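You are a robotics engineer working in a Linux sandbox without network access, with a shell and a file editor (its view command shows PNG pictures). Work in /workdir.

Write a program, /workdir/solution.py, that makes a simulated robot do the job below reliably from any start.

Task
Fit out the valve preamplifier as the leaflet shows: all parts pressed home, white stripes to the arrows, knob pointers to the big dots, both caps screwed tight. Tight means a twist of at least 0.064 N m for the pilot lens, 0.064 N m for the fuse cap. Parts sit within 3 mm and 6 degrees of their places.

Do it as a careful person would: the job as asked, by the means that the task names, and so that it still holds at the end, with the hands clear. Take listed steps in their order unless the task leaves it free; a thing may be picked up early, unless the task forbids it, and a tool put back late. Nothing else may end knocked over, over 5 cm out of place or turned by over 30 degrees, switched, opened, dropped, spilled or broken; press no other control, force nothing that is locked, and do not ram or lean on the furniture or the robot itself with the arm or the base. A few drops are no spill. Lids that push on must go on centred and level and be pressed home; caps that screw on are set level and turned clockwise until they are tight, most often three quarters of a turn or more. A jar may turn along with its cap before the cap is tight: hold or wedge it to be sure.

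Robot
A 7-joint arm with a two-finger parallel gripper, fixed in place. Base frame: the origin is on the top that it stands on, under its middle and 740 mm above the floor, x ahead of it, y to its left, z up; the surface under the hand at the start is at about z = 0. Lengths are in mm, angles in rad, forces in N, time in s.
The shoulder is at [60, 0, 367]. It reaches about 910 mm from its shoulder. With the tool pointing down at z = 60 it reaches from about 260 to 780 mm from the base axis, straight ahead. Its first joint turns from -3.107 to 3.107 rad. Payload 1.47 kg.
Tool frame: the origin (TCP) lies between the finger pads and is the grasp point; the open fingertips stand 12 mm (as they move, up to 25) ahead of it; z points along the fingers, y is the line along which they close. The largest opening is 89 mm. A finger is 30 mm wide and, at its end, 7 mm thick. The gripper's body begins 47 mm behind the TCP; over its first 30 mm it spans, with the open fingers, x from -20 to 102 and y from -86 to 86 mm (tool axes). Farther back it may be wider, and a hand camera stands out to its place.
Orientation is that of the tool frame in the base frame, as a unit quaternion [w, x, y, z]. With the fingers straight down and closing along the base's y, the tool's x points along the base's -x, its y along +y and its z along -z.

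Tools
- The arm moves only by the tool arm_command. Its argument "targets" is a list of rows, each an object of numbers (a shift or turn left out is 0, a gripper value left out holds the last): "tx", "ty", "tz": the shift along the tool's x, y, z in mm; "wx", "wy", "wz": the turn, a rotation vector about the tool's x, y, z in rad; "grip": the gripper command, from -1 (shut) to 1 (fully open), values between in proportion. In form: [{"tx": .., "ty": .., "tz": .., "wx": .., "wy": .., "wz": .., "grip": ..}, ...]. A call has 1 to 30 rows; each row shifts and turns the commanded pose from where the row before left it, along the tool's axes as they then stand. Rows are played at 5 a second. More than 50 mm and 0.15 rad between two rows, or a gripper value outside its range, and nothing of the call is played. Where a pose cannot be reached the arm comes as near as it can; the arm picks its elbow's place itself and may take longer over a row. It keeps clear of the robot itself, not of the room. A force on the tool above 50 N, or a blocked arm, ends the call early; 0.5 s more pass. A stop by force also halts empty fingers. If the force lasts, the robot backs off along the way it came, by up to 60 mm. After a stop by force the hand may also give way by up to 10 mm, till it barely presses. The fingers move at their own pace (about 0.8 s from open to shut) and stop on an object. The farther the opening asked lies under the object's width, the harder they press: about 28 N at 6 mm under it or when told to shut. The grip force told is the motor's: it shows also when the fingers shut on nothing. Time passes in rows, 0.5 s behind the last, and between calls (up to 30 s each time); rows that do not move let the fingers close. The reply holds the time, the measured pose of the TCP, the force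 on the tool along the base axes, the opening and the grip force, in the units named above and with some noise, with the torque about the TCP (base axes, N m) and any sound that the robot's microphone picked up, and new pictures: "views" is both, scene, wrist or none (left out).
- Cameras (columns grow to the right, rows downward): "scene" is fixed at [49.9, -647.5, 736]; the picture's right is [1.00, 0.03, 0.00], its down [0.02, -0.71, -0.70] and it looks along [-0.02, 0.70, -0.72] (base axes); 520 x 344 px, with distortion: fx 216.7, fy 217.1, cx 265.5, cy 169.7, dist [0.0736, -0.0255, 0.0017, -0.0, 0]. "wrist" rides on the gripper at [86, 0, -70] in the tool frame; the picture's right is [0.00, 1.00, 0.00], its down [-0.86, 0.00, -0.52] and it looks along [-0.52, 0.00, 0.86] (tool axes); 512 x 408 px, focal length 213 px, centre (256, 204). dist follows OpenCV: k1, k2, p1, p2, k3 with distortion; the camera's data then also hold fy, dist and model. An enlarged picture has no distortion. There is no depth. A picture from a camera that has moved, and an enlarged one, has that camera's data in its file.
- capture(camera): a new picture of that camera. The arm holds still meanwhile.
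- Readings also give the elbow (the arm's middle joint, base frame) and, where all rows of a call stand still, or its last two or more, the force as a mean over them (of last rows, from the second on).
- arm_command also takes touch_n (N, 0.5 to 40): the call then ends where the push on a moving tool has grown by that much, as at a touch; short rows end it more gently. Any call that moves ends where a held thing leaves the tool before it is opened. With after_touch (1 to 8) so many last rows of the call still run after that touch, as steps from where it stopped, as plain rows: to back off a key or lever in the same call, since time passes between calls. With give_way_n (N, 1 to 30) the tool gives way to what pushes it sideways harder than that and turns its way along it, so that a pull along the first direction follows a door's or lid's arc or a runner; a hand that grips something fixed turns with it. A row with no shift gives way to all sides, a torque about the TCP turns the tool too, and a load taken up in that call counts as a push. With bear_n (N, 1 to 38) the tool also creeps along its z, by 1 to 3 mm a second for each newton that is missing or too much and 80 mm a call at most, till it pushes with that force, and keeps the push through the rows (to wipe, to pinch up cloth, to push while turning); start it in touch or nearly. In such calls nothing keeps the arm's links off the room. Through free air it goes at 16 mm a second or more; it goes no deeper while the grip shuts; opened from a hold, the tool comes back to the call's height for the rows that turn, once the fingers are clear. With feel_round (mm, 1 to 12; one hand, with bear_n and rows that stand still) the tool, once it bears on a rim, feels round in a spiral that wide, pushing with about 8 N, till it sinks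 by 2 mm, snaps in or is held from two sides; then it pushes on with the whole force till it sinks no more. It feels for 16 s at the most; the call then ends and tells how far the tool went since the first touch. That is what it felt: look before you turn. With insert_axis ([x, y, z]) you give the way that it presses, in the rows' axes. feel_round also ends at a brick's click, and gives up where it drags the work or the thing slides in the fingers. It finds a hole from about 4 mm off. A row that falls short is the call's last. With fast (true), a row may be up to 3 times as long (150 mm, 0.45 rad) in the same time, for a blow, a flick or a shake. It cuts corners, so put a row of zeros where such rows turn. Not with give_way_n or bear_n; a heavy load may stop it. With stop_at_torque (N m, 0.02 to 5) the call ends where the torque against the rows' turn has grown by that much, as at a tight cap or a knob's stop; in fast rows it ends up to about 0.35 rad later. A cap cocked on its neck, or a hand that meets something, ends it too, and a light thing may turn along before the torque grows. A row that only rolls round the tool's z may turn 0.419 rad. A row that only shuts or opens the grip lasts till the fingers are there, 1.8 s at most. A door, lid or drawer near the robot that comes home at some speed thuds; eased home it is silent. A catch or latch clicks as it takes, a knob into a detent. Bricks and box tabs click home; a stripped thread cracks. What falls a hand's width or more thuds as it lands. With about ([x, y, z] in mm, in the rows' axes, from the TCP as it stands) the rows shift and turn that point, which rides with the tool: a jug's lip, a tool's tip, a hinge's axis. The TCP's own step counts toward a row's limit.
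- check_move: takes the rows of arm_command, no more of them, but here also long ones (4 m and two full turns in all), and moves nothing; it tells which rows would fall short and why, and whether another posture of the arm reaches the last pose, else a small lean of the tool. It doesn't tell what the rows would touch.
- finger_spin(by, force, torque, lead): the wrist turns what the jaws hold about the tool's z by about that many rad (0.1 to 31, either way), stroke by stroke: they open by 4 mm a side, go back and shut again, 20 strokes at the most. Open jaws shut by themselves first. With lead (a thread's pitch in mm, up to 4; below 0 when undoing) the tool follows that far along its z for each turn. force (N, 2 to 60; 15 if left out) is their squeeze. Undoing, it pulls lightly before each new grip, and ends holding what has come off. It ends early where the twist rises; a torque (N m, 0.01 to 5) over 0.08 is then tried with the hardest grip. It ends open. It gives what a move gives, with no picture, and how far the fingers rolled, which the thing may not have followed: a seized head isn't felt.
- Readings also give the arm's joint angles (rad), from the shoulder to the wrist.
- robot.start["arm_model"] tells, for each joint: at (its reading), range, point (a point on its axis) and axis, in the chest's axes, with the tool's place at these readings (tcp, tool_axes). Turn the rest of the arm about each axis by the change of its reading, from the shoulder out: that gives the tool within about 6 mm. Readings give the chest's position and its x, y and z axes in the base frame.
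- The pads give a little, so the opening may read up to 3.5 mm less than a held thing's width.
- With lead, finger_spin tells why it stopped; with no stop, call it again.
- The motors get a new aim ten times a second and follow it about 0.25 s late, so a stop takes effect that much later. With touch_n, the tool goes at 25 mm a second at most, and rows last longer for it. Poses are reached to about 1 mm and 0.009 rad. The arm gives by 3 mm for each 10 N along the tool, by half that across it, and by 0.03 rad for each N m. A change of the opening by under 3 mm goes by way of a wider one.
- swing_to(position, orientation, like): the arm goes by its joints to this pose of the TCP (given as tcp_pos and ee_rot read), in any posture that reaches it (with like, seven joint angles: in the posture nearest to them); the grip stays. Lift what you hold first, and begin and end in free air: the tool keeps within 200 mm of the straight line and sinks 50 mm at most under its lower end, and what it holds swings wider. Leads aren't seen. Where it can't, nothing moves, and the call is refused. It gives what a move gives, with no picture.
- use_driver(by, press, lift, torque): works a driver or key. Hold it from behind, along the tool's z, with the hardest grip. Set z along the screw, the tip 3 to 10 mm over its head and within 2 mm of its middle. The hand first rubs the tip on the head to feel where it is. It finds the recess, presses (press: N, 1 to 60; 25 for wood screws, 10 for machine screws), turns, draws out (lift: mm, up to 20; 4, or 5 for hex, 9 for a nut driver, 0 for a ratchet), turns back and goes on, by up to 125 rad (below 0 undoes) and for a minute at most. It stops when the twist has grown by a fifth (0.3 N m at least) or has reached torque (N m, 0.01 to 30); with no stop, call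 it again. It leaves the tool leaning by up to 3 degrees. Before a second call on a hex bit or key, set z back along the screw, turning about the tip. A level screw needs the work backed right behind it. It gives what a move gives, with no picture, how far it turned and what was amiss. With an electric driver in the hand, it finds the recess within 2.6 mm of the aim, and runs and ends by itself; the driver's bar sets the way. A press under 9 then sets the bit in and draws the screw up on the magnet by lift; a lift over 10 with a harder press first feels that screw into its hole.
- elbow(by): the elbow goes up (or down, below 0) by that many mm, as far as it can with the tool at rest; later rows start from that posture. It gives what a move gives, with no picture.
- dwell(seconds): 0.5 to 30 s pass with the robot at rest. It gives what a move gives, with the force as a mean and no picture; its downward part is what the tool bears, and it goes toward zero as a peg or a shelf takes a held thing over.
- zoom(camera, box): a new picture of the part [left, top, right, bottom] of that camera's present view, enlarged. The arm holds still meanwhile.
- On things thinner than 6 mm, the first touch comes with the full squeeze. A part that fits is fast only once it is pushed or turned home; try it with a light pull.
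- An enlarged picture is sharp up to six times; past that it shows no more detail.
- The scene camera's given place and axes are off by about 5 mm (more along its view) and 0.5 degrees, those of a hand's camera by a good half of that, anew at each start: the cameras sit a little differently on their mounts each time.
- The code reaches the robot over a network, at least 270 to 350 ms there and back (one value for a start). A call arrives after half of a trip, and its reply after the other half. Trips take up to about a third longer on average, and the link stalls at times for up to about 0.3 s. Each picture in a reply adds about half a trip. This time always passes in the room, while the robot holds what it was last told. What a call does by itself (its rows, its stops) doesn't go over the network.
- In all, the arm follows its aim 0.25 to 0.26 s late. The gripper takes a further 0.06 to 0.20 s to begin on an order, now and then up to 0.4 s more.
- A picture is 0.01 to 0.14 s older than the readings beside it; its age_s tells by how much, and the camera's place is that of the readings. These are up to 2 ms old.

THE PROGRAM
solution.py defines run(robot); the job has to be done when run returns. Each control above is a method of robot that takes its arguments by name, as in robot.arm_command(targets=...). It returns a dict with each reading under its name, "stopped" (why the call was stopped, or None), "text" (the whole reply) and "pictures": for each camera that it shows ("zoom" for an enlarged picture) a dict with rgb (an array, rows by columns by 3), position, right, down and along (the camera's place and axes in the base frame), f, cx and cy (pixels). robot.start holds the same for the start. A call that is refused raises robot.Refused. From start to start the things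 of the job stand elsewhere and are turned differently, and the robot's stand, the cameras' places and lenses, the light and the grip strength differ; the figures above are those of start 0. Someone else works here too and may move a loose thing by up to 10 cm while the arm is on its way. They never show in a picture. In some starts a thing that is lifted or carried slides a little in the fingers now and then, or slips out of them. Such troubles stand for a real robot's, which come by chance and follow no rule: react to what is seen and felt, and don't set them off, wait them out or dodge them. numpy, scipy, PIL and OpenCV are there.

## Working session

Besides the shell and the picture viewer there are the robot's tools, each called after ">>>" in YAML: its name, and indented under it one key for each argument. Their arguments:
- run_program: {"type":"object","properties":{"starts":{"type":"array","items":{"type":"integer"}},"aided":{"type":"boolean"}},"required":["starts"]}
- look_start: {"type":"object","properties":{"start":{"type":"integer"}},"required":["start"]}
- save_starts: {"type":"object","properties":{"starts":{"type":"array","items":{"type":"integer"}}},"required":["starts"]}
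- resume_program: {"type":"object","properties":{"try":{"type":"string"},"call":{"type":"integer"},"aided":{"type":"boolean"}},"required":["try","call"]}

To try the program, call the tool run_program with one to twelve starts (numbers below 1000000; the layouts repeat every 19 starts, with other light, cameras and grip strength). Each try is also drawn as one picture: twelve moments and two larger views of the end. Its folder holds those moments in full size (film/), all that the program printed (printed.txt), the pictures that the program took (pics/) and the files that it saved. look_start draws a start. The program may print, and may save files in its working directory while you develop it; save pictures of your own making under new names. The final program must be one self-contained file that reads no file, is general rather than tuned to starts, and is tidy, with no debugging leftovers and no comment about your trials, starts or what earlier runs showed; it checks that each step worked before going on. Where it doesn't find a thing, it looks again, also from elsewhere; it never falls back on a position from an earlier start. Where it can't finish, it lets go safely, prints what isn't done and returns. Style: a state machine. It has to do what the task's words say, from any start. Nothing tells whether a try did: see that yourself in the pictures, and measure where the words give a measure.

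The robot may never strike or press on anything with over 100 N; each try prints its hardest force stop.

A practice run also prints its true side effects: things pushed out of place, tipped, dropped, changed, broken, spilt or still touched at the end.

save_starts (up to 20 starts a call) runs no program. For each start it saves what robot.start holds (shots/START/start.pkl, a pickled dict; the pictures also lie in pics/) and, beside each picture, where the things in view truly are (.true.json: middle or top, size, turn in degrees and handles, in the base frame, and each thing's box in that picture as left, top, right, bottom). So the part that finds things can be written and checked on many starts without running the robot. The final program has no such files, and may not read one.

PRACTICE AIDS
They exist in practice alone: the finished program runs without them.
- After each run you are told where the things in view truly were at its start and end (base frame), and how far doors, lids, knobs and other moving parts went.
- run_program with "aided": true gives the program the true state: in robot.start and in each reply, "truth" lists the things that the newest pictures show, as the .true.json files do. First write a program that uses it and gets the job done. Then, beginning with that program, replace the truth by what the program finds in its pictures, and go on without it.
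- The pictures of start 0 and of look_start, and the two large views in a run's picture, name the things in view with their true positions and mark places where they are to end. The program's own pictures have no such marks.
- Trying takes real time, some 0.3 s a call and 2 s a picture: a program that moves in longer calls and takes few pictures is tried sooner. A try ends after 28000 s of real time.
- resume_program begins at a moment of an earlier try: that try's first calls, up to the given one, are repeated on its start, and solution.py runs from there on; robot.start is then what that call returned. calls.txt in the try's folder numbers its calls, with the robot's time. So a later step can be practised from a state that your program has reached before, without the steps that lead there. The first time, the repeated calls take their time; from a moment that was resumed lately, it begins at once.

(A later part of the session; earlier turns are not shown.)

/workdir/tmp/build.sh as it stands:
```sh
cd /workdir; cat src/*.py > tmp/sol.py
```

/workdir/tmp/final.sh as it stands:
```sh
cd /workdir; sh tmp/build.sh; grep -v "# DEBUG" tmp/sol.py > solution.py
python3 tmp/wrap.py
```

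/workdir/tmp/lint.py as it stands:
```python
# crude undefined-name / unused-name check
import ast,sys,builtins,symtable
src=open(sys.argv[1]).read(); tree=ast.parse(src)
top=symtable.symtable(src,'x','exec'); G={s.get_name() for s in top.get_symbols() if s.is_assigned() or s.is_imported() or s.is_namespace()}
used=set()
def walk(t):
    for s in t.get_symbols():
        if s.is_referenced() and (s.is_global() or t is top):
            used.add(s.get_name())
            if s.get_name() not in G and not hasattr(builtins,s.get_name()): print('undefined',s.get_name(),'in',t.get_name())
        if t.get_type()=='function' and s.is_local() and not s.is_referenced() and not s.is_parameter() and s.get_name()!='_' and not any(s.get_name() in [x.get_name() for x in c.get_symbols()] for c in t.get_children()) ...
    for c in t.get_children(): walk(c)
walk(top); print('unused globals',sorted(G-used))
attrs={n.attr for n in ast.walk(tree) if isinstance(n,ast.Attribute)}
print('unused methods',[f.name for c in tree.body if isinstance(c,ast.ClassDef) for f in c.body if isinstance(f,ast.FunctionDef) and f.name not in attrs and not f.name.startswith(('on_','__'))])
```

>>> run_program:
  starts: [27,20,22,23]

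```text
start 27: the program ran to its end; ended at 801 s after 464 calls; force stops 0; side effects: none; picture: runs/034_start27/film.png
truly, at the start (base frame, mm): preamplifier chassis middle [462.0, -146.0, 56.0], turned -135.0 degrees; short glass valve middle [445.0, 183.0, 39.0], turned -122.0 degrees; short glass valve middle [278.0, -98.0, 39.0], turned 118.0 degrees; tall glass valve middle [352.0, 3.0, 19.0], turned 100.0 degrees; tall glass valve middle [209.0, -10.0, 19.0], turned -171.0 degrees; rectifier glass valve middle [249.0, -213.0, 47.0], turned -133.0 degrees; input transformer middle [366.0, 236.0, 35.0], turned 129.0 degrees; output transformer middle [399.0, 43.0, 35.0], turned 146.0 degrees; valve shield middle [796.0, -231.0, 43.0], turned 19.0 degrees; valve shield middle [699.0, -412.0, 43.0], turned 118.0 degrees; valve shield middle [673.0, -146.0, 43.0], turned -10.0 degrees; pointer knob middle [603.0, -195.0, 10.0], turned 124.0 degrees; pointer knob middle [742.0, -194.0, 10.0], turned 81.0 degrees; pointer knob middle [722.0, -94.0, 10.0], turned -123.0 degrees; pointer knob middle [621.0, -267.0, 10.0], turned -112.0 degrees; pilot bulb middle [756.0, -118.0, 14.0], turned -56.0 degrees
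truly, at the end (base frame, mm): preamplifier chassis middle [461.0, -146.0, 56.0], turned -135.0 degrees; cartridge fuse middle [495.0, -396.0, 16.0], turned 136.0 degrees; short glass valve middle [511.0, -105.0, 95.0], turned -135.0 degrees; short glass valve middle [420.0, -196.0, 95.0], turned -133.0 degrees; short glass valve middle [466.0, -150.0, 95.0], turned -137.0 degrees; tall glass valve middle [553.0, -153.0, 109.0], turned -134.0 degrees; tall glass valve middle [601.0, -105.0, 109.0], turned -137.0 degrees; rectifier glass valve middle [505.0, -201.0, 103.0], turned -137.0 degrees; input transformer middle [366.0, 236.0, 35.0], turned 129.0 degrees; output transformer middle [399.0, 43.0, 35.0], turned 146.0 degrees; valve shield middle [796.0, -231.0, 43.0], turned 19.0 degrees; valve shield middle [699.0, -412.0, 43.0], turned 118.0 degrees; valve shield middle [673.0, -146.0, 43.0], turned -10.0 degrees; pointer knob middle [603.0, -195.0, 10.0], turned 124.0 degrees; pointer knob middle [742.0, -194.0, 10.0], turned 81.0 degrees; pointer knob middle [722.0, -94.0, 10.0], turned -123.0 degrees
rol)(**arguments)
                 ~~~~~~~~~~~~~~~~~~~~~~~~~~~~^^^^^^^^^^^^^
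  File "solution.py", line 2667, in f
    if time.time()-s.t0>LIMIT[0] or s.t>LIMIT[1]: raise RuntimeError('watchdog')
                                                  ^^^^^^^^^^^^^^^^^^^^^^^^^^^^^^
RuntimeError: watchdog

fitted 6 t 800.6 cpu 117 MB 232

start 20: the program ran to its end; ended at 803 s after 440 calls; force stops 0; side effects: none; picture: runs/034_start20/film.png
truly, at the start (base frame, mm): preamplifier chassis middle [275.0, 390.0, 56.0], turned -90.0 degrees; short glass valve middle [136.0, 799.0, 39.0], turned -99.0 degrees; short glass valve middle [80.0, 652.0, 39.0], turned -76.0 degrees; short glass valve middle [434.0, 677.0, 39.0], turned 20.0 degrees; tall glass valve middle [90.0, 556.0, 19.0], turned -13.0 degrees; tall glass valve middle [112.0, 483.0, 19.0], turned 116.0 degrees; rectifier glass valve middle [401.0, 600.0, 47.0], turned -83.0 degrees; input transformer middle [259.0, 604.0, 41.0], turned -61.0 degrees; output transformer middle [101.0, 360.0, 35.0], turned -119.0 degrees; valve shield middle [429.0, 371.0, 43.0], turned -111.0 degrees; valve shield middle [231.0, 118.0, 43.0], turned -34.0 degrees; valve shield middle [318.0, 173.0, 43.0], turned 156.0 degrees; pointer knob middle [307.0, 88.0, 10.0], turned -135.0 degrees; pointer knob middle [411.0, -47.0, 10.0], turned 77.0 degrees; pointer knob middle [432.0, 165.0, 10.0], turned -25.0 degrees; pointer knob middle [280.0, -67.0, 10.0], turned 97.0 degrees
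truly, at the end (base frame, mm): preamplifier chassis middle [275.0, 390.0, 56.0], turned -90.0 degrees; short glass valve middle [136.0, 799.0, 39.0], turned -99.0 degrees; short glass valve middle [11.0, 498.0, 39.0], turned -6.0 degrees; short glass valve middle [434.0, 677.0, 39.0], turned 20.0 degrees; tall glass valve middle [345.0, 450.0, 109.0], turned -91.0 degrees; tall glass valve middle [345.0, 518.0, 109.0], turned -91.0 degrees; rectifier glass valve middle [345.0, 382.0, 103.0], turned -91.0 degrees; input transformer middle [258.0, 604.0, 41.0], turned -61.0 degrees; output transformer middle [101.0, 360.0, 35.0], turned -119.0 degrees; valve shield middle [429.0, 371.0, 43.0], turned -111.0 degrees; valve shield middle [231.0, 118.0, 43.0], turned -34.0 degrees; valve shield middle [318.0, 173.0, 43.0], turned 156.0 degrees; pointer knob middle [307.0, 88.0, 10.0], turned -135.0 degrees; pointer knob middle [411.0, -47.0, 10.0], turned 77.0 degrees; pointer knob middle [432.0, 165.0, 10.0], turned -25.0 degrees; pointer knob middle [280.0, -67.0, 10.0], turned 97.0 degrees
reply = self.arm.robot.zoom(camera="wrist", box=[int(side) for side in box])
  File "solution.py", line 2667, in f
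    if time.time()-s.t0>LIMIT[0] or s.t>LIMIT[1]: raise RuntimeError('watchdog')
                                                  ^^^^^^^^^^^^^^^^^^^^^^^^^^^^^^
RuntimeError: watchdog

fitted 3 t 802.4 cpu 108 MB 223

start 22: the program ran to its end; ended at 803 s after 488 calls; force stops 0; side effects: none; picture: runs/034_start22/film.png
truly, at the start (base frame, mm): preamplifier chassis middle [488.0, -177.0, 56.0], turned 180.0 degrees; cartridge fuse middle [274.0, 33.0, 16.0], turned -7.0 degrees; short glass valve middle [802.0, 8.0, 39.0], turned -166.0 degrees; short glass valve middle [692.0, 94.0, 39.0], turned 151.0 degrees; short glass valve middle [830.0, -249.0, 45.0], turned -17.0 degrees; tall glass valve middle [806.0, -339.0, 19.0], turned 100.0 degrees; tall glass valve middle [502.0, -334.0, 19.0], turned 67.0 degrees; rectifier glass valve middle [877.0, -42.0, 47.0], turned -114.0 degrees; input transformer middle [611.0, -337.0, 35.0], turned 133.0 degrees; output transformer middle [621.0, 75.0, 35.0], turned -109.0 degrees; valve shield middle [222.0, -235.0, 43.0], turned -164.0 degrees; valve shield middle [358.0, -334.0, 43.0], turned -142.0 degrees; valve shield middle [228.0, -465.0, 43.0], turned -89.0 degrees; pointer knob middle [165.0, -77.0, 10.0], turned 57.0 degrees; pointer knob middle [359.0, -23.0, 10.0], turned 63.0 degrees; pointer knob middle [493.0, 49.0, 10.0], turned -137.0 degrees
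truly, at the end (base frame, mm): preamplifier chassis middle [488.0, -177.0, 56.0], turned 180.0 degrees; short glass valve middle [488.0, -183.0, 95.0], turned 180.0 degrees; short glass valve middle [552.0, -183.0, 95.0], turned 179.0 degrees; short glass valve middle [829.0, -249.0, 45.0], turned -17.0 degrees; tall glass valve middle [548.0, -247.0, 109.0], turned -179.0 degrees; tall glass valve middle [616.0, -247.0, 109.0], turned 179.0 degrees; rectifier glass valve middle [480.0, -247.0, 103.0], turned -177.0 degrees; input transformer middle [611.0, -337.0, 35.0], turned 133.0 degrees; output transformer middle [621.0, 75.0, 35.0], turned -109.0 degrees; valve shield middle [222.0, -235.0, 43.0], turned -164.0 degrees; valve shield middle [358.0, -334.0, 43.0], turned -142.0 degrees; valve shield middle [228.0, -465.0, 43.0], turned -89.0 degrees; pointer knob middle [165.0, -77.0, 10.0], turned 57.0 degrees; pointer knob middle [359.0, -23.0, 10.0], turned 63.0 degrees; pointer knob middle [493.0, 49.0, 10.0], turned -137.0 degrees; pointer knob middle [44.0, -236.0, 10.0], turned 35.0 degrees
reply = self.arm.robot.zoom(camera="wrist", box=[int(side) for side in box])
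  File "solution.py", line 2667, in f
    if time.time()-s.t0>LIMIT[0] or s.t>LIMIT[1]: raise RuntimeError('watchdog')
                                                  ^^^^^^^^^^^^^^^^^^^^^^^^^^^^^^
RuntimeError: watchdog

fitted 5 t 802.5 cpu 114 MB 223

start 23: the program ran to its end; ended at 801 s after 490 calls; force stops 0; side effects: none; picture: runs/034_start23/film.png
truly, at the start (base frame, mm): preamplifier chassis middle [275.0, 390.0, 56.0], turned -90.0 degrees; short glass valve middle [109.0, 572.0, 39.0], turned -89.0 degrees; short glass valve middle [258.0, 757.0, 45.0], turned -45.0 degrees; short glass valve middle [58.0, 657.0, 39.0], turned -163.0 degrees; tall glass valve middle [442.0, 711.0, 19.0], turned 43.0 degrees; tall glass valve middle [413.0, 482.0, 19.0], turned -155.0 degrees; rectifier glass valve middle [428.0, 550.0, 47.0], turned -57.0 degrees; input transformer middle [23.0, 773.0, 35.0], turned -6.0 degrees; output transformer middle [99.0, 358.0, 35.0], turned -178.0 degrees; valve shield middle [290.0, 105.0, 43.0], turned -137.0 degrees; valve shield middle [362.0, 142.0, 43.0], turned -13.0 degrees; valve shield middle [431.0, 193.0, 43.0], turned 138.0 degrees; pointer knob middle [301.0, 22.0, 10.0], turned -68.0 degrees; pointer knob middle [493.0, 129.0, 10.0], turned 159.0 degrees; pointer knob middle [430.0, 304.0, 10.0], turned 121.0 degrees; pointer knob middle [502.0, 26.0, 10.0], turned 88.0 degrees
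truly, at the end (base frame, mm): preamplifier chassis middle [275.0, 390.0, 56.0], turned -90.0 degrees; cartridge fuse middle [213.0, 176.0, 16.0], turned 79.0 degrees; short glass valve middle [281.0, 454.0, 95.0], turned -92.0 degrees; short glass valve middle [281.0, 326.0, 95.0], turned -91.0 degrees; short glass valve middle [281.0, 390.0, 95.0], turned -88.0 degrees; tall glass valve middle [345.0, 450.0, 109.0], turned -94.0 degrees; tall glass valve middle [345.0, 518.0, 109.0], turned -91.0 degrees; rectifier glass valve middle [345.0, 382.0, 103.0], turned -88.0 degrees; output transformer middle [99.0, 358.0, 35.0], turned -178.0 degrees; valve shield middle [290.0, 105.0, 43.0], turned -137.0 degrees; valve shield middle [362.0, 142.0, 43.0], turned -13.0 degrees; valve shield middle [431.0, 193.0, 43.0], turned 138.0 degrees; pointer knob middle [301.0, 22.0, 10.0], turned -68.0 degrees; pointer knob middle [493.0, 129.0, 10.0], turned 159.0 degrees; pointer knob middle [430.0, 304.0, 10.0], turned 121.0 degrees; pointer knob middle [502.0, 26.0, 10.0], turned 88.0 degrees
reply = self.arm.robot.zoom(camera="wrist", box=[int(side) for side in box])
  File "solution.py", line 2667, in f
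    if time.time()-s.t0>LIMIT[0] or s.t>LIMIT[1]: raise RuntimeError('watchdog')
                                                  ^^^^^^^^^^^^^^^^^^^^^^^^^^^^^^
RuntimeError: watchdog

fitted 6 t 801.2 cpu 103 MB 225
```

```bash
cd /workdir; sh tmp/final.sh; for s in 27 20 22 23; do echo "#### $s"; grep -A7 "SET DOWN" runs/034_start$s/debug.txt | grep -v "^ straighten\|^--" | cut -c1-210; done
```

```text
#### 27
 SET DOWN
== left power valve t 187
 identify power valve [453. 325.  32.] 0.36: [('power valve', '0.26', '0.64'), ('shield', '0.17', '0.29'), ('black knob', '0.16', '0.45'), ('black knob', '0.15', '0.55'), ('fuse cap', '0.15', '0.44')]
 study power valve [434.  328.6  18.9] [-0.83 -0.55 -0.01] mark 0.77 views 2 
 plan 2.7 seat slant 60 gap 7.0 w 36.8
 still there: share 0.67 moved [-0.4  0.6  0.3] mark 3.3 0.77
 take miss [ 0.4  0.6 -0.3] width 36.4 force [-0.2 -0.3 -0.9] 27.7
 fixture 0.73 [ 0.6  0.6 -0. ] in hand: 0.60/0.60 [-1.  1.  0.] share 0.68 moved [-0.2 -0.  -0.2] 0.1 mark 0.2 0.64 
 SET DOWN
== rectifier t 428
 identify rectifier [451. 320.  47.] 0.47: [('rectifier', '0.43', '0.62'), ('rectifier', '0.43', '0.61'), ('pre valve', '0.22', '0.46'), ('red knob', '0.23', '0.39'), ('rectifier', '0.15', '0.35')]
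 study rectifier [449.4 319.5  46.8] [ 0. -0.  1.] mark 0.32 views 2 
 plan 0.0 seat slant 0 gap 7.0 w 28
 still there: share 0.69 moved [-0.2 -0.3 -0. ] mark 0.0 0.00
 take miss [ 0.6 -0.7 -0.5] width 30.9 force [0.1 0.  0. ] 27.8
 fixture 0.91 [ 0.1 -0.1  0. ] in hand: 0.72/0.72 [-1.  0.  0.] share 0.55 moved [-0.1  0.   0. ] 0.1 mark 0.0 0.00 
 SET DOWN
== left pre valve t 525
 identify pre valve [452. 322.  39.] 0.45: [('pre valve', '0.42', '0.69'), ('pre valve', '0.41', '0.68'), ('lens', '0.18', '0.34'), ('pre valve', '0.14', '0.36'), ('black knob', '0.15', '0.40')]
 study pre valve [451.9 322.5  38.5] [-0. -0.  1.] mark 0.77 views 3 
 plan 0.0 seat slant 0 gap 7.0 w 28
 still there: share 0.80 moved [-0.4 -0.3 -0. ] mark 0.0 0.00
 take miss [ 0.7  0.1 -0.2] width 27.7 force [0.9 0.1 0. ] 28.0
 fixture 0.92 [-0.1  0.3  0. ] in hand: 0.62/0.62 [-1.  0.  0.] share 0.57 moved [-0.2  0.  -0.2] 0.2 mark 0.0 0.00 
#### 20
 SET DOWN
== left power valve t 202
 identify power valve [ 574. -124.   24.] 0.39: [('power valve', '0.28', '0.69'), ('power valve', '0.13', '0.26'), ('shield', '0.19', '0.29'), ('power valve', '0.12', '0.29'), ('rectifier', '0.13', '0.35')]
 study power valve [ 566.5 -128.    18.7] [-0.98  0.22  0.01] mark 0.53 views 3 
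 plan 1.7 seat slant 60 gap 7.0 w 36.8
 still there: share 0.64 moved [-0.1 -0.4  1.1] mark 0.1 0.74
 take miss [ 0.4 -0.7 -0.4] width 37.0 force [0.2 0.3 1.1] 27.5
 SET DOWN
== rectifier t 513
 identify rectifier [ 13. 497.  47.] 0.46: [('shield', '0.20', '0.21')]
 seek rectifier [ 13. 497.  20.] 130 [([9.0, 437.0, 15.0], 0.35), ([10.0, 454.0, 18.0], 0.14), ([8.0, 413.0, 15.0], 0.1), ([9.0, 433.0, 16.0], 0.09)]
== rectifier t 531
 identify rectifier [  9. 437.  15.] 0.35: [('rectifier', '0.38', '0.66'), ('rectifier', '0.38', '0.66'), ('rectifier', '0.34', '0.53'), ('rectifier', '0.33', '0.62'), ('pre valve', '0.19', '0.53')]
 study rectifier [  9.6 436.2  16.4] [-0.02 -1.   -0.  ] mark 0.75 views 3 
 SET DOWN
== left pre valve t 776
 identify pre valve [ 11. 498.  39.] 0.45: [('pre valve', '0.45', '0.67'), ('pre valve', '0.45', '0.69'), ('shield', '0.16', '0.20'), ('pre valve', '0.13', '0.30')]
 study pre valve [ 10.6 498.7  38.9] [0. 0. 1.] mark 0.62 views 4 
 plan 0.0 seat slant 0 gap 7.0 w 28
Traceback (most recent call last):
  File "solution.py", line 2677, in run
    try: job.run()
#### 22
 SET DOWN
== left power valve t 178
 identify power valve [  81. -446.   33.] 0.29: [('power valve', '0.26', '0.66'), ('power valve', '0.13', '0.24'), ('power valve', '0.12', '0.29'), ('shield', '0.16', '0.24'), ('fuse cap', '0.15', '0.42')]
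 study power valve [  79.4 -431.5   18.6] [-0.04  1.    0.01] mark 0.73 views 2 
 plan 3.4 [  34. -437.   18.] slant 90 gap 7.0 w 36.8
 still there: share 0.63 moved [ 0.2 -0.1 -0.3] mark 3.2 0.77
 take miss [-0.2  0.7 -0.8] width 36.4 force [ 0.7 -0.2 -0.3] 27.5
 in hand: 0.49/0.49 [0. 0. 0.] share 0.40 moved [ 0.2 -0.   0.2] 0.1 mark 0.0 0.77 
 SET DOWN
== rectifier t 393
 identify rectifier [  76. -434.   41.] 0.48: [('pre valve', '0.14', '0.46'), ('red knob', '0.17', '0.42'), ('rectifier', '0.14', '0.31'), ('shield', '0.16', '0.21'), ('lens', '0.15', '0.43')]
 seek rectifier [  76. -434.   20.] 130 [([87.0, -459.0, 15.0], 0.32), ([82.0, -441.0, 18.0], 0.09), ([90.0, -483.0, 14.0], 0.07), ([86.0, -456.0, 15.0], 0.07)]
== rectifier t 417
 identify rectifier [  87. -459.   15.] 0.32: [('rectifier', '0.30', '0.54'), ('rectifier', '0.30', '0.43'), ('rectifier', '0.22', '0.50'), ('shield', '0.17', '0.33'), ('red knob', '0.17', '0.48')]
 study rectifier [  87.8 -458.2   16.7] [ 0.07 -1.   -0.01] mark 0.72 views 2 
 SET DOWN
== left pre valve t 632
 identify pre valve [  79. -440.   39.] 0.46: [('pre valve', '0.41', '0.64'), ('pre valve', '0.41', '0.63'), ('shield', '0.17', '0.18'), ('fuse', '0.09', '0.33'), ('pre valve', '0.12', '0.30')]
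 study pre valve [  78.2 -440.1   38.4] [0. 0. 1.] mark 0.00 views 5 
 plan 1.2 [ 705. -116.    6.] slant 0 gap 7.0 w 28
 still there: share 0.72 moved [ 0.6  0.2 -0. ] mark 81.9 0.37
 take miss [-0.8  0.   0.7] width 28.2 force [ 0.4  0.5 -0.5] 28.3
 fixture 0.70 [-0.1 -0.3 -0. ] in hand: 0.58/0.58 [0. 0. 0.] share 0.53 moved [-0.1  0.   0. ] 0.0 mark 0.0 0.00 
#### 23
 SET DOWN
== left power valve t 196
 identify power valve [-26. 499.  22.] 0.35: [('power valve', '0.34', '0.78'), ('shield', '0.25', '0.36'), ('power valve', '0.15', '0.36'), ('power valve', '0.12', '0.28'), ('power valve', '0.12', '0.24')]
 study power valve [-28.6 492.3  18.9] [ 0.12 -0.99  0.01] mark 0.87 views 2 
 plan 1.4 seat slant 45 gap 7.0 w 36.8
 still there: share 0.64 moved [0.  0.1 0.2] mark 0.4 0.77
 take miss [-0.5 -0.2  0.2] width 36.7 force [-0.2  0.  -0.4] 27.3
carry: the arm was stopped on its way: stopped in row 7: the held thing left the tool; the commanded pose is now the measured one
 SET DOWN
== rectifier t 475
 identify rectifier [-24. 488.  52.] 0.48: [('rectifier', '0.42', '0.62'), ('rectifier', '0.30', '0.42'), ('pre valve', '0.22', '0.54'), ('red knob', '0.20', '0.46'), ('lens', '0.18', '0.36')]
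 study rectifier [-24.2 487.2  46.9] [0. 0. 1.] mark 0.42 views 3 
 plan 0.0 seat slant 0 gap 7.0 w 28
 still there: share 0.67 moved [-0.1 -0.2  0. ] mark 0.0 0.00
 take miss [ 0.1 -0.1 -0.1] width 31.4 force [-0.9 -0.1  0.5] 27.0
 fixture 0.95 [0.1 0.2 0. ] in hand: 0.65/0.65 [0. 0. 0.] share 0.54 moved [-0.1 -0.   0. ] 0.0 mark 0.0 0.00 
 SET DOWN
== left pre valve t 580
 identify pre valve [ 21. 497.  39.] 0.45: [('pre valve', '0.42', '0.75'), ('pre valve', '0.41', '0.76'), ('pre valve', '0.14', '0.33'), ('red knob', '0.15', '0.38'), ('fuse', '0.08', '0.45')]
 study pre valve [ 20.  497.9  38.4] [-0.  0.  1.] mark 0.59 views 2 
 plan 0.0 seat slant 0 gap 7.0 w 28
 still there: share 0.72 moved [-0.2 -0.4  0. ] mark 0.0 0.00
 take miss [0.3 0.  1.1] width 28.1 force [-0.7  0.2  0.4] 26.8
 fixture 0.91 [ 0.1  0.  -0. ] in hand: 0.65/0.64 [-1.    1.   -0.05] share 0.51 moved [-0.1 -0.  -0.1] 0.1 mark 0.0 0.00 
```

```bash
cd /workdir; sh tmp/final.sh; python3 tmp/lint.py solution.py | grep -v "unused local"; grep -c "DEBUG\|watchdog" solution.py; wc -l solution.py; rm -rf tmp/src_035; cp -r src tmp/src_035; cp solution.py tmp/final_035.py
```

```text
unused globals ['TO_BIG_DOT', 'run']
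unused methods []
0
2635 solution.py
```

>>> run_program:
  starts: [323,325,329,330,331,332,334,335,338,339]

```text
start 323: the program ran to its end; ended at 2204 s after 1325 calls; force stops 0; side effects: none; picture: runs/035_start323/film.png
truly, at the start (base frame, mm): preamplifier chassis middle [437.0, 162.0, 56.0], turned 137.0 degrees; short glass valve middle [801.0, 371.0, 15.0], turned -37.0 degrees; short glass valve middle [491.0, 317.0, 15.0], turned 47.0 degrees; short glass valve middle [712.0, 89.0, 39.0], turned 74.0 degrees; tall glass valve middle [854.0, 275.0, 19.0], turned 178.0 degrees; tall glass valve middle [795.0, 200.0, 18.0], turned 0.0 degrees; rectifier glass valve middle [648.0, 70.0, 47.0], turned -49.0 degrees; input transformer middle [741.0, 426.0, 18.0], turned -50.0 degrees; output transformer middle [438.0, 375.0, 35.0], turned 67.0 degrees; valve shield middle [576.0, -30.0, 43.0], turned -89.0 degrees; valve shield middle [309.0, -283.0, 43.0], turned -78.0 degrees; valve shield middle [67.0, -170.0, 43.0], turned -156.0 degrees; pointer knob middle [413.0, -121.0, 10.0], turned 43.0 degrees; pointer knob middle [327.0, -31.0, 10.0], turned 176.0 degrees; pointer knob middle [335.0, -218.0, 10.0], turned -42.0 degrees; pointer knob middle [421.0, -188.0, 10.0], turned 96.0 degrees
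truly, at the end (base frame, mm): preamplifier chassis middle [437.0, 162.0, 56.0], turned 137.0 degrees; cartridge fuse middle [390.0, 315.0, 57.0], turned 62.0 degrees; tall glass valve middle [434.0, 70.0, 109.0], turned 139.0 degrees; tall glass valve middle [484.0, 24.0, 109.0], turned 135.0 degrees; rectifier glass valve middle [384.0, 116.0, 103.0], turned 140.0 degrees; input transformer middle [527.0, 71.0, 91.0], turned 138.0 degrees; output transformer middle [338.0, 244.0, 91.0], turned 137.0 degrees; valve shield middle [433.0, 158.0, 97.0], turned 48.0 degrees; valve shield middle [480.0, 115.0, 97.0], turned 56.0 degrees; valve shield middle [386.0, 201.0, 97.0], turned -87.0 degrees; pointer knob middle [541.0, 156.0, 66.0], turned 137.0 degrees; pointer knob middle [501.0, 193.0, 66.0], turned 138.0 degrees; pointer knob middle [462.0, 229.0, 66.0], turned 138.0 degrees; pointer knob middle [422.0, 266.0, 66.0], turned 138.0 degrees; pilot bulb middle [581.0, 120.0, 68.0], turned 87.0 degrees; pilot lens middle [515.0, -100.0, 16.0], turned 24.0 degrees
carry: the fuse has shifted in the fingers
put: the fuse did not go in
Not done: fuse, pilot lens, fuse cap

start 325: the program ran to its end; ended at 1294 s after 816 calls; force stops 0; side effects: none; picture: runs/035_start325/film.png
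truly, at the start (base frame, mm): preamplifier chassis middle [255.0, 355.0, 56.0], turned -92.0 degrees; short glass valve middle [151.0, 684.0, 39.0], turned -158.0 degrees; short glass valve middle [441.0, 584.0, 39.0], turned -23.0 degrees; short glass valve middle [102.0, 485.0, 39.0], turned 177.0 degrees; tall glass valve middle [447.0, 499.0, 19.0], turned -176.0 degrees; tall glass valve middle [112.0, 587.0, 19.0], turned -46.0 degrees; rectifier glass valve middle [-1.0, 579.0, 47.0], turned 149.0 degrees; input transformer middle [485.0, 654.0, 35.0], turned -73.0 degrees; output transformer middle [470.0, 719.0, 35.0], turned -148.0 degrees; valve shield middle [422.0, 395.0, 43.0], turned -165.0 degrees; valve shield middle [389.0, 14.0, 43.0], turned -49.0 degrees; valve shield middle [524.0, 9.0, 43.0], turned 132.0 degrees; pointer knob middle [326.0, -69.0, 10.0], turned 81.0 degrees; pointer knob middle [46.0, 383.0, 10.0], turned -14.0 degrees; pointer knob middle [345.0, 148.0, 10.0], turned 49.0 degrees; pointer knob middle [393.0, 275.0, 10.0], turned 85.0 degrees
truly, at the end (base frame, mm): preamplifier chassis middle [267.0, 355.0, 56.0], turned -89.0 degrees; short glass valve middle [273.0, 419.0, 95.0], turned -89.0 degrees; tall glass valve middle [336.0, 484.0, 109.0], turned -90.0 degrees; tall glass valve middle [337.0, 416.0, 109.0], turned -90.0 degrees; input transformer middle [495.0, 630.0, 31.0], turned -72.0 degrees; valve shield middle [273.0, 355.0, 97.0], turned 129.0 degrees; valve shield middle [273.0, 419.0, 97.0], turned -176.0 degrees; pointer knob middle [46.0, 383.0, 10.0], turned -14.0 degrees; fuse cap middle [57.0, 255.0, 12.0], turned 26.0 degrees; leaflet middle [579.0, 389.0, 133.0], turned -90.0 degrees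; valve block middle [270.0, 675.0, 10.0], turned -90.0 degrees; blue synthesiser lead middle [409.0, 884.0, 3.0]; pink synthesiser lead middle [336.0, 884.0, 3.0]
carry: the arm was stopped on its way: stopped in row 10: the held thing left the tool; the commanded pose is now the measured one
Not done: input transformer, gain knob, bass knob, treble knob, level knob, bulb, fuse, pilot lens, fuse cap

start 329: the program ran to its end; ended at 1819 s after 1098 calls; force stops 0; side effects: none; picture: runs/035_start329/film.png
truly, at the start (base frame, mm): preamplifier chassis middle [208.0, 288.0, 56.0], turned -3.0 degrees; cartridge fuse middle [189.0, 120.0, 16.0], turned 85.0 degrees; short glass valve middle [128.0, 435.0, 39.0], turned 152.0 degrees; short glass valve middle [194.0, 690.0, 39.0], turned 56.0 degrees; short glass valve middle [18.0, 617.0, 39.0], turned 60.0 degrees; tall glass valve middle [397.0, 663.0, 19.0], turned -170.0 degrees; tall glass valve middle [370.0, 734.0, 20.0], turned -36.0 degrees; rectifier glass valve middle [275.0, 435.0, 47.0], turned 137.0 degrees; input transformer middle [426.0, 384.0, 35.0], turned -68.0 degrees; output transformer middle [105.0, 548.0, 35.0], turned 132.0 degrees; valve shield middle [389.0, 77.0, 43.0], turned -140.0 degrees; valve shield middle [422.0, 148.0, 43.0], turned 156.0 degrees; valve shield middle [258.0, 126.0, 43.0], turned -26.0 degrees; pointer knob middle [429.0, 291.0, 10.0], turned -84.0 degrees; pointer knob middle [399.0, -55.0, 10.0], turned -154.0 degrees; pointer knob middle [416.0, 220.0, 10.0], turned -80.0 degrees
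truly, at the end (base frame, mm): preamplifier chassis middle [205.0, 323.0, 56.0], turned -9.0 degrees; short glass valve middle [143.0, 338.0, 95.0], turned -8.0 degrees; short glass valve middle [269.0, 319.0, 96.0], turned -9.0 degrees; short glass valve middle [206.0, 329.0, 95.0], turned -7.0 degrees; tall glass valve middle [90.0, 411.0, 109.0], turned -10.0 degrees; tall glass valve middle [157.0, 401.0, 110.0], turned -8.0 degrees; rectifier glass valve middle [224.0, 391.0, 103.0], turned -7.0 degrees; input transformer middle [80.0, 348.0, 91.0], turned -12.0 degrees; output transformer middle [333.0, 309.0, 91.0], turned -9.0 degrees; valve shield middle [143.0, 338.0, 97.0], turned -92.0 degrees; valve shield middle [270.0, 319.0, 97.0], turned 71.0 degrees; valve shield middle [206.0, 329.0, 97.0], turned -64.0 degrees; pointer knob middle [275.0, 245.0, 66.0], turned -10.0 degrees; pointer knob middle [169.0, 261.0, 66.0], turned -9.0 degrees; pointer knob middle [222.0, 253.0, 66.0], turned -9.0 degrees; pointer knob middle [115.0, 270.0, 66.0], turned -9.0 degrees
All parts are fitted.

start 330: the program ran to its end; ended at 1700 s after 933 calls; force stops 0; side effects: none; picture: runs/035_start330/film.png
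truly, at the start (base frame, mm): preamplifier chassis middle [286.0, 336.0, 56.0], turned -90.0 degrees; short glass valve middle [72.0, 464.0, 39.0], turned 61.0 degrees; short glass valve middle [42.0, 660.0, 39.0], turned 107.0 degrees; short glass valve middle [127.0, 542.0, 39.0], turned 134.0 degrees; tall glass valve middle [284.0, 753.0, 18.0], turned 82.0 degrees; tall glass valve middle [474.0, 634.0, 19.0], turned -57.0 degrees; rectifier glass valve middle [121.0, 314.0, 47.0], turned -69.0 degrees; input transformer middle [477.0, 714.0, 35.0], turned 55.0 degrees; output transformer middle [62.0, 552.0, 35.0], turned -66.0 degrees; valve shield middle [433.0, 421.0, 43.0], turned 63.0 degrees; valve shield middle [401.0, -120.0, 43.0], turned 97.0 degrees; valve shield middle [439.0, 213.0, 43.0], turned -77.0 degrees; pointer knob middle [506.0, 53.0, 10.0], turned 83.0 degrees; pointer knob middle [429.0, -20.0, 10.0], turned -137.0 degrees; pointer knob middle [440.0, 144.0, 10.0], turned 74.0 degrees; pointer knob middle [233.0, -26.0, 10.0], turned -104.0 degrees
truly, at the end (base frame, mm): preamplifier chassis middle [286.0, 336.0, 56.0], turned -90.0 degrees; short glass valve middle [291.0, 272.0, 95.0], turned -90.0 degrees; short glass valve middle [292.0, 400.0, 95.0], turned -92.0 degrees; tall glass valve middle [356.0, 395.0, 109.0], turned -90.0 degrees; tall glass valve middle [357.0, 463.0, 109.0], turned -91.0 degrees; rectifier glass valve middle [356.0, 327.0, 103.0], turned -90.0 degrees; input transformer middle [293.0, 464.0, 91.0], turned -91.0 degrees; output transformer middle [291.0, 208.0, 91.0], turned -90.0 degrees; valve shield middle [291.0, 272.0, 97.0], turned 107.0 degrees; valve shield middle [292.0, 400.0, 97.0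], turned 37.0 degrees; valve shield middle [292.0, 336.0, 97.0], turned 150.0 degrees; pointer knob middle [220.0, 417.0, 66.0], turned -90.0 degrees; pointer knob middle [220.0, 363.0, 66.0], turned -90.0 degrees; pointer knob middle [220.0, 309.0, 66.0], turned -91.0 degrees; pointer knob middle [219.0, 255.0, 66.0], turned -91.0 degrees; pilot lens middle [221.0, 471.0, 74.0], turned 104.0 degrees
pick: the fingers did not close on the red knob
All parts are fitted.

start 331: the program ran to its end; ended at 1658 s after 938 calls; force stops 0; side effects: none; picture: runs/035_start331/film.png
truly, at the start (base frame, mm): preamplifier chassis middle [462.0, -146.0, 56.0], turned -135.0 degrees; short glass valve middle [445.0, 183.0, 39.0], turned -122.0 degrees; short glass valve middle [167.0, 209.0, 18.0], turned 54.0 degrees; short glass valve middle [278.0, -98.0, 39.0], turned 118.0 degrees; tall glass valve middle [352.0, 3.0, 19.0], turned 100.0 degrees; tall glass valve middle [209.0, -10.0, 19.0], turned -171.0 degrees; rectifier glass valve middle [249.0, -213.0, 47.0], turned -133.0 degrees; input transformer middle [366.0, 236.0, 35.0], turned 129.0 degrees; output transformer middle [399.0, 43.0, 35.0], turned 146.0 degrees; valve shield middle [796.0, -231.0, 43.0], turned 19.0 degrees; valve shield middle [699.0, -412.0, 43.0], turned 118.0 degrees; valve shield middle [673.0, -146.0, 43.0], turned -10.0 degrees; pointer knob middle [603.0, -195.0, 10.0], turned 124.0 degrees; pointer knob middle [742.0, -194.0, 10.0], turned 81.0 degrees; pointer knob middle [722.0, -94.0, 10.0], turned -123.0 degrees; pointer knob middle [621.0, -267.0, 10.0], turned -112.0 degrees
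truly, at the end (base frame, mm): preamplifier chassis middle [461.0, -146.0, 56.0], turned -135.0 degrees; short glass valve middle [421.0, -196.0, 95.0], turned -134.0 degrees; short glass valve middle [466.0, -150.0, 95.0], turned -138.0 degrees; tall glass valve middle [553.0, -153.0, 109.0], turned -134.0 degrees; tall glass valve middle [601.0, -105.0, 109.0], turned -135.0 degrees; rectifier glass valve middle [505.0, -201.0, 103.0], turned -133.0 degrees; input transformer middle [556.0, -59.0, 91.0], turned -133.0 degrees; output transformer middle [375.0, -241.0, 91.0], turned -136.0 degrees; valve shield middle [511.0, -105.0, 97.0], turned -65.0 degrees; valve shield middle [421.0, -196.0, 97.0], turned 78.0 degrees; valve shield middle [466.0, -150.0, 97.0], turned -97.0 degrees; pointer knob middle [472.0, -42.0, 66.0], turned -134.0 degrees; pointer knob middle [396.0, -119.0, 66.0], turned -135.0 degrees; pointer knob middle [434.0, -80.0, 66.0], turned -135.0 degrees; pointer knob middle [357.0, -157.0, 66.0], turned -135.0 degrees; pilot lens middle [510.0, -4.0, 74.0], turned 166.0 degrees
All parts are fitted.

start 332: the program ran to its end; ended at 1705 s after 967 calls; force stops 1, the hardest at 50 N; side effects: none; picture: runs/035_start332/film.png
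truly, at the start (base frame, mm): preamplifier chassis middle [335.0, -208.0, 56.0], turned 180.0 degrees; short glass valve middle [693.0, -393.0, 39.0], turned 62.0 degrees; short glass valve middle [635.0, -360.0, 39.0], turned -106.0 degrees; short glass valve middle [450.0, -379.0, 39.0], turned -121.0 degrees; tall glass valve middle [737.0, -292.0, 19.0], turned -4.0 degrees; tall glass valve middle [580.0, -395.0, 19.0], turned 0.0 degrees; rectifier glass valve middle [377.0, -371.0, 47.0], turned 154.0 degrees; input transformer middle [590.0, -12.0, 35.0], turned -50.0 degrees; output transformer middle [484.0, -34.0, 35.0], turned -91.0 degrees; valve shield middle [211.0, -39.0, 43.0], turned -79.0 degrees; valve shield middle [197.0, -376.0, 43.0], turned 32.0 degrees; valve shield middle [44.0, -317.0, 43.0], turned 83.0 degrees; pointer knob middle [-76.0, -489.0, 10.0], turned 153.0 degrees; pointer knob middle [338.0, -61.0, 10.0], turned -159.0 degrees; pointer knob middle [64.0, -258.0, 10.0], turned 101.0 degrees; pointer knob middle [135.0, -189.0, 10.0], turned -82.0 degrees
truly, at the end (base frame, mm): preamplifier chassis middle [334.0, -207.0, 56.0], turned 180.0 degrees; short glass valve middle [270.0, -213.0, 95.0], turned -180.0 degrees; short glass valve middle [334.0, -213.0, 95.0], turned 179.0 degrees; tall glass valve middle [394.0, -278.0, 109.0], turned 179.0 degrees; tall glass valve middle [462.0, -278.0, 109.0], turned -178.0 degrees; rectifier glass valve middle [326.0, -277.0, 103.0], turned -179.0 degrees; input transformer middle [462.0, -214.0, 91.0], turned -179.0 degrees; output transformer middle [206.0, -213.0, 91.0], turned 179.0 degrees; valve shield middle [334.0, -213.0, 97.0], turned -58.0 degrees; valve shield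 middle [270.0, -213.0, 97.0], turned 147.0 degrees; valve shield middle [398.0, -214.0, 97.0], turned -78.0 degrees; pointer knob middle [254.0, -141.0, 66.0], turned -180.0 degrees; pointer knob middle [362.0, -142.0, 66.0], turned 179.0 degrees; pointer knob middle [308.0, -141.0, 66.0], turned 180.0 degrees; pointer knob middle [416.0, -142.0, 66.0], turned 180.0 degrees; pilot lens middle [470.0, -142.0, 74.0], turned 57.0 degrees
All parts are fitted.

start 334: the program ran to its end; ended at 1902 s after 1072 calls; force stops 0; side effects: none; picture: runs/035_start334/film.png
truly, at the start (base frame, mm): preamplifier chassis middle [258.0, 298.0, 56.0], turned -93.0 degrees; cartridge fuse middle [162.0, 46.0, 16.0], turned 79.0 degrees; short glass valve middle [-4.0, 377.0, 39.0], turned 32.0 degrees; short glass valve middle [88.0, 667.0, 39.0], turned 171.0 degrees; short glass valve middle [456.0, 649.0, 39.0], turned 112.0 degrees; tall glass valve middle [338.0, 635.0, 59.0], turned -110.0 degrees; tall glass valve middle [111.0, 514.0, 18.0], turned -76.0 degrees; rectifier glass valve middle [438.0, 447.0, 47.0], turned -152.0 degrees; input transformer middle [23.0, 599.0, 35.0], turned -23.0 degrees; output transformer middle [509.0, 552.0, 35.0], turned -122.0 degrees; valve shield middle [508.0, 14.0, 43.0], turned 172.0 degrees; valve shield middle [437.0, 86.0, 43.0], turned 113.0 degrees; valve shield middle [374.0, -170.0, 43.0], turned 48.0 degrees; pointer knob middle [404.0, 228.0, 10.0], turned 65.0 degrees; pointer knob middle [436.0, 301.0, 10.0], turned -116.0 degrees; pointer knob middle [314.0, 89.0, 10.0], turned 138.0 degrees
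truly, at the end (base frame, mm): preamplifier chassis middle [274.0, 297.0, 56.0], turned -91.0 degrees; short glass valve middle [280.0, 297.0, 95.0], turned -91.0 degrees; short glass valve middle [279.0, 233.0, 95.0], turned -93.0 degrees; tall glass valve middle [345.0, 356.0, 109.0], turned -89.0 degrees; tall glass valve middle [345.0, 424.0, 109.0], turned -90.0 degrees; rectifier glass valve middle [344.0, 288.0, 103.0], turned -91.0 degrees; output transformer middle [278.0, 169.0, 91.0], turned -92.0 degrees; valve shield middle [279.0, 233.0, 97.0], turned -88.0 degrees; valve shield middle [280.0, 297.0, 97.0], turned 98.0 degrees; valve shield middle [281.0, 361.0, 97.0], turned 93.0 degrees; pointer knob middle [208.0, 271.0, 66.0], turned -91.0 degrees; pointer knob middle [208.0, 325.0, 66.0], turned -93.0 degrees; pointer knob middle [207.0, 217.0, 66.0], turned -89.0 degrees; pilot lens middle [209.0, 433.0, 74.0], turned -6.0 degrees; fuse cap middle [206.0, 163.0, 78.0], turned -107.0 degrees; fuse block middle [157.0, 20.0, 6.0], turned -100.0 degrees
the gain knob does not sit right
the treble knob does not sit right
the level knob does not sit right
All parts are fitted.

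start 335: the program ran to its end; ended at 1665 s after 937 calls; force stops 0; side effects: none; picture: runs/035_start335/film.png
truly, at the start (base frame, mm): preamplifier chassis middle [275.0, 190.0, 56.0], turned -90.0 degrees; short glass valve middle [72.0, 346.0, 39.0], turned 28.0 degrees; short glass valve middle [112.0, 614.0, 39.0], turned 40.0 degrees; short glass valve middle [420.0, 590.0, 39.0], turned -84.0 degrees; tall glass valve middle [194.0, 635.0, 21.0], turned 24.0 degrees; tall glass valve middle [150.0, 398.0, 19.0], turned 5.0 degrees; rectifier glass valve middle [413.0, 482.0, 47.0], turned -63.0 degrees; input transformer middle [431.0, 331.0, 35.0], turned 70.0 degrees; output transformer middle [503.0, 448.0, 35.0], turned 148.0 degrees; valve shield middle [322.0, -46.0, 43.0], turned -164.0 degrees; valve shield middle [423.0, 224.0, 43.0], turned 71.0 degrees; valve shield middle [379.0, -189.0, 43.0], turned 113.0 degrees; pointer knob middle [414.0, 41.0, 10.0], turned -76.0 degrees; pointer knob middle [427.0, -40.0, 10.0], turned -175.0 degrees; pointer knob middle [390.0, -100.0, 10.0], turned 94.0 degrees; pointer knob middle [211.0, -204.0, 10.0], turned 32.0 degrees
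truly, at the end (base frame, mm): preamplifier chassis middle [275.0, 190.0, 56.0], turned -90.0 degrees; short glass valve middle [281.0, 126.0, 95.0], turned -89.0 degrees; tall glass valve middle [345.0, 318.0, 109.0], turned -90.0 degrees; tall glass valve middle [345.0, 250.0, 109.0], turned -91.0 degrees; rectifier glass valve middle [345.0, 182.0, 103.0], turned -91.0 degrees; input transformer middle [281.0, 318.0, 91.0], turned -91.0 degrees; output transformer middle [281.0, 62.0, 91.0], turned -90.0 degrees; valve shield middle [281.0, 126.0, 97.0], turned 47.0 degrees; valve shield middle [281.0, 190.0, 97.0], turned 175.0 degrees; valve shield middle [281.0, 254.0, 97.0], turned -69.0 degrees; pointer knob middle [209.0, 109.0, 66.0], turned -89.0 degrees; pointer knob middle [209.0, 163.0, 66.0], turned -91.0 degrees; pointer knob middle [209.0, 217.0, 66.0], turned -91.0 degrees; pointer knob middle [209.0, 271.0, 66.0], turned -89.0 degrees; pilot lens middle [209.0, 325.0, 74.0], turned 103.0 degrees; fuse cap middle [209.0, 55.0, 78.0], turned 109.0 degrees
pick: the fingers did not close on the black knob
All parts are fitted.

start 338: the program ran to its end; ended at 1608 s after 905 calls; force stops 0; side effects: none; picture: runs/035_start338/film.png
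truly, at the start (base frame, mm): preamplifier chassis middle [390.0, -275.0, 56.0], turned 180.0 degrees; short glass valve middle [633.0, -18.0, 39.0], turned 127.0 degrees; short glass valve middle [603.0, -122.0, 39.0], turned 116.0 degrees; short glass valve middle [371.0, -70.0, 39.0], turned -172.0 degrees; tall glass valve middle [695.0, -398.0, 19.0], turned -76.0 degrees; tall glass valve middle [448.0, -47.0, 19.0], turned 126.0 degrees; rectifier glass valve middle [702.0, -489.0, 47.0], turned -75.0 degrees; input transformer middle [760.0, -122.0, 35.0], turned -139.0 degrees; output transformer middle [594.0, -426.0, 18.0], turned -3.0 degrees; valve shield middle [-17.0, -386.0, 43.0], turned -177.0 degrees; valve shield middle [59.0, -461.0, 43.0], turned 101.0 degrees; valve shield middle [65.0, -206.0, 43.0], turned -118.0 degrees; pointer knob middle [-14.0, -454.0, 10.0], turned -142.0 degrees; pointer knob middle [186.0, -364.0, 10.0], turned -161.0 degrees; pointer knob middle [151.0, -482.0, 10.0], turned 98.0 degrees; pointer knob middle [402.0, -417.0, 10.0], turned 180.0 degrees
truly, at the end (base frame, mm): preamplifier chassis middle [390.0, -275.0, 56.0], turned -180.0 degrees; short glass valve middle [326.0, -281.0, 95.0], turned 178.0 degrees; tall glass valve middle [518.0, -345.0, 109.0], turned 179.0 degrees; tall glass valve middle [450.0, -345.0, 109.0], turned 179.0 degrees; rectifier glass valve middle [382.0, -345.0, 103.0], turned -180.0 degrees; input transformer middle [518.0, -281.0, 91.0], turned 178.0 degrees; output transformer middle [262.0, -281.0, 91.0], turned 179.0 degrees; valve shield middle [326.0, -281.0, 97.0], turned -86.0 degrees; valve shield middle [390.0, -281.0, 97.0], turned 115.0 degrees; valve shield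 middle [454.0, -281.0, 97.0], turned 63.0 degrees; pointer knob middle [471.0, -209.0, 66.0], turned -180.0 degrees; pointer knob middle [417.0, -209.0, 66.0], turned -180.0 degrees; pointer knob middle [363.0, -209.0, 66.0], turned 180.0 degrees; pointer knob middle [309.0, -209.0, 66.0], turned -179.0 degrees; pilot lens middle [525.0, -209.0, 74.0], turned -78.0 degrees; fuse cap middle [255.0, -209.0, 78.0], turned 176.0 degrees
carry: the input transformer has shifted in the fingers
carry: the input transformer has shifted in the fingers
All parts are fitted.

start 339: the program ran to its end; ended at 1549 s after 893 calls; force stops 0; side effects: none; picture: runs/035_start339/film.png
truly, at the start (base frame, mm): preamplifier chassis middle [470.0, 81.0, 56.0], turned -135.0 degrees; short glass valve middle [423.0, 412.0, 39.0], turned -105.0 degrees; short glass valve middle [641.0, 490.0, 39.0], turned -80.0 degrees; short glass valve middle [423.0, 273.0, 39.0], turned 31.0 degrees; tall glass valve middle [739.0, 180.0, 19.0], turned -35.0 degrees; tall glass valve middle [611.0, 6.0, 19.0], turned -6.0 degrees; rectifier glass valve middle [402.0, 341.0, 47.0], turned -91.0 degrees; input transformer middle [864.0, 186.0, 35.0], turned 156.0 degrees; output transformer middle [702.0, 413.0, 35.0], turned 122.0 degrees; valve shield middle [315.0, -385.0, 43.0], turned 123.0 degrees; valve shield middle [359.0, -150.0, 43.0], turned -129.0 degrees; valve shield middle [134.0, -170.0, 43.0], turned -48.0 degrees; pointer knob middle [370.0, 247.0, 10.0], turned 152.0 degrees; pointer knob middle [262.0, -171.0, 10.0], turned 47.0 degrees; pointer knob middle [452.0, -271.0, 10.0], turned 83.0 degrees; pointer knob middle [200.0, -137.0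, 10.0], turned 108.0 degrees
truly, at the end (base frame, mm): preamplifier chassis middle [470.0, 81.0, 56.0], turned -135.0 degrees; short glass valve middle [429.0, 32.0, 95.0], turned -137.0 degrees; tall glass valve middle [562.0, 74.0, 109.0], turned -138.0 degrees; tall glass valve middle [610.0, 122.0, 109.0], turned -136.0 degrees; rectifier glass valve middle [514.0, 26.0, 103.0], turned -134.0 degrees; input transformer middle [565.0, 168.0, 91.0], turned -136.0 degrees; output transformer middle [384.0, -14.0, 91.0], turned -135.0 degrees; valve shield middle [474.0, 77.0, 97.0], turned 132.0 degrees; valve shield middle [520.0, 122.0, 97.0], turned -15.0 degrees; valve shield middle [429.0, 32.0, 97.0], turned -71.0 degrees; pointer knob middle [481.0, 185.0, 66.0], turned -134.0 degrees; pointer knob middle [443.0, 147.0, 66.0], turned -135.0 degrees; pointer knob middle [404.0, 109.0, 66.0], turned -134.0 degrees; pointer knob middle [366.0, 71.0, 66.0], turned -136.0 degrees; pilot lens middle [519.0, 223.0, 74.0], turned -39.0 degrees; fuse cap middle [328.0, 32.0, 78.0], turned 62.0 degrees
All parts are fitted.
```

```bash
cd /workdir; ls runs/035_start325 | head; ls runs/035_start325/pics | wc -l; ls runs/035_start323/pics | wc -l; head -c 600 runs/035_start325/calls.txt; cat tmp/m.py
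```

```text
calls.txt
film
film.png
pics
printed.txt
solution.py
556
688
1 6.7 s arm_command
2 11.5 s arm_command
3 11.8 s zoom
4 12.2 s zoom
5 14.0 s arm_command
6 14.3 s zoom
7 14.8 s zoom
8 16.6 s arm_command
9 17.0 s zoom
10 17.4 s zoom
11 19.2 s arm_command
12 19.5 s zoom
13 19.9 s zoom
14 21.7 s arm_command
15 22.0 s zoom
16 22.5 s zoom
17 24.3 s arm_command
18 24.6 s zoom
19 25.1 s zoom
20 26.8 s arm_command
21 27.1 s zoom
22 27.6 s zoom
23 29.4 s arm_command
24 29.6 s zoom
25 30.1 s zoom
26 32.6 s arm_command
27 32.9 s zoom
28 33.4 s zoom
29 35.2 s arm_command
30 35.5 s zoom
31 35.9 s zoom
32 37.7 s arm_command
33 38.0 s zoom
34 38.5 s zoom
35 46.3 s arm_coimport cv2,glob,numpy as np,sys
# m.py dir cols first last [scale]
d=sys.argv[1]; cols=int(sys.argv[2]); a=int(sys.argv[3]); b=int(sys.argv[4]); sc=float(sys.argv[5]) if len(sys.argv)>5 else 1
f=[x for x in sorted(glob.glob(d+'/pics/*.png')) if a<=int(x.split('/')[-1].split('_')[0])<=b]
ims=[]
for x in f:
    i=cv2.imread(x); o=np.zeros((408,512,3),np.uint8); k=min(1,512/i.shape[1],408/i.shape[0]); i=cv2.resize(i,None,fx=k,fy=k) if k<1 else i
    o[:i.shape[0],:i.shape[1]]=i[:408,:512]; o=cv2.resize(o,None,fx=sc,fy=sc,interpolation=cv2.INTER_AREA); cv2.putText(o,x.split('/')[-1][:-4],(3,14),0,0.5,(0,255,255),1); ims.append(o)
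while len(ims)%cols: ims.append(ims[0]*0)
cv2.imwrite('tmp/a.png',np.vstack([np.hstack(ims[i:i+cols]) for i in range(0,len(ims),cols)])); print(len(f))
```

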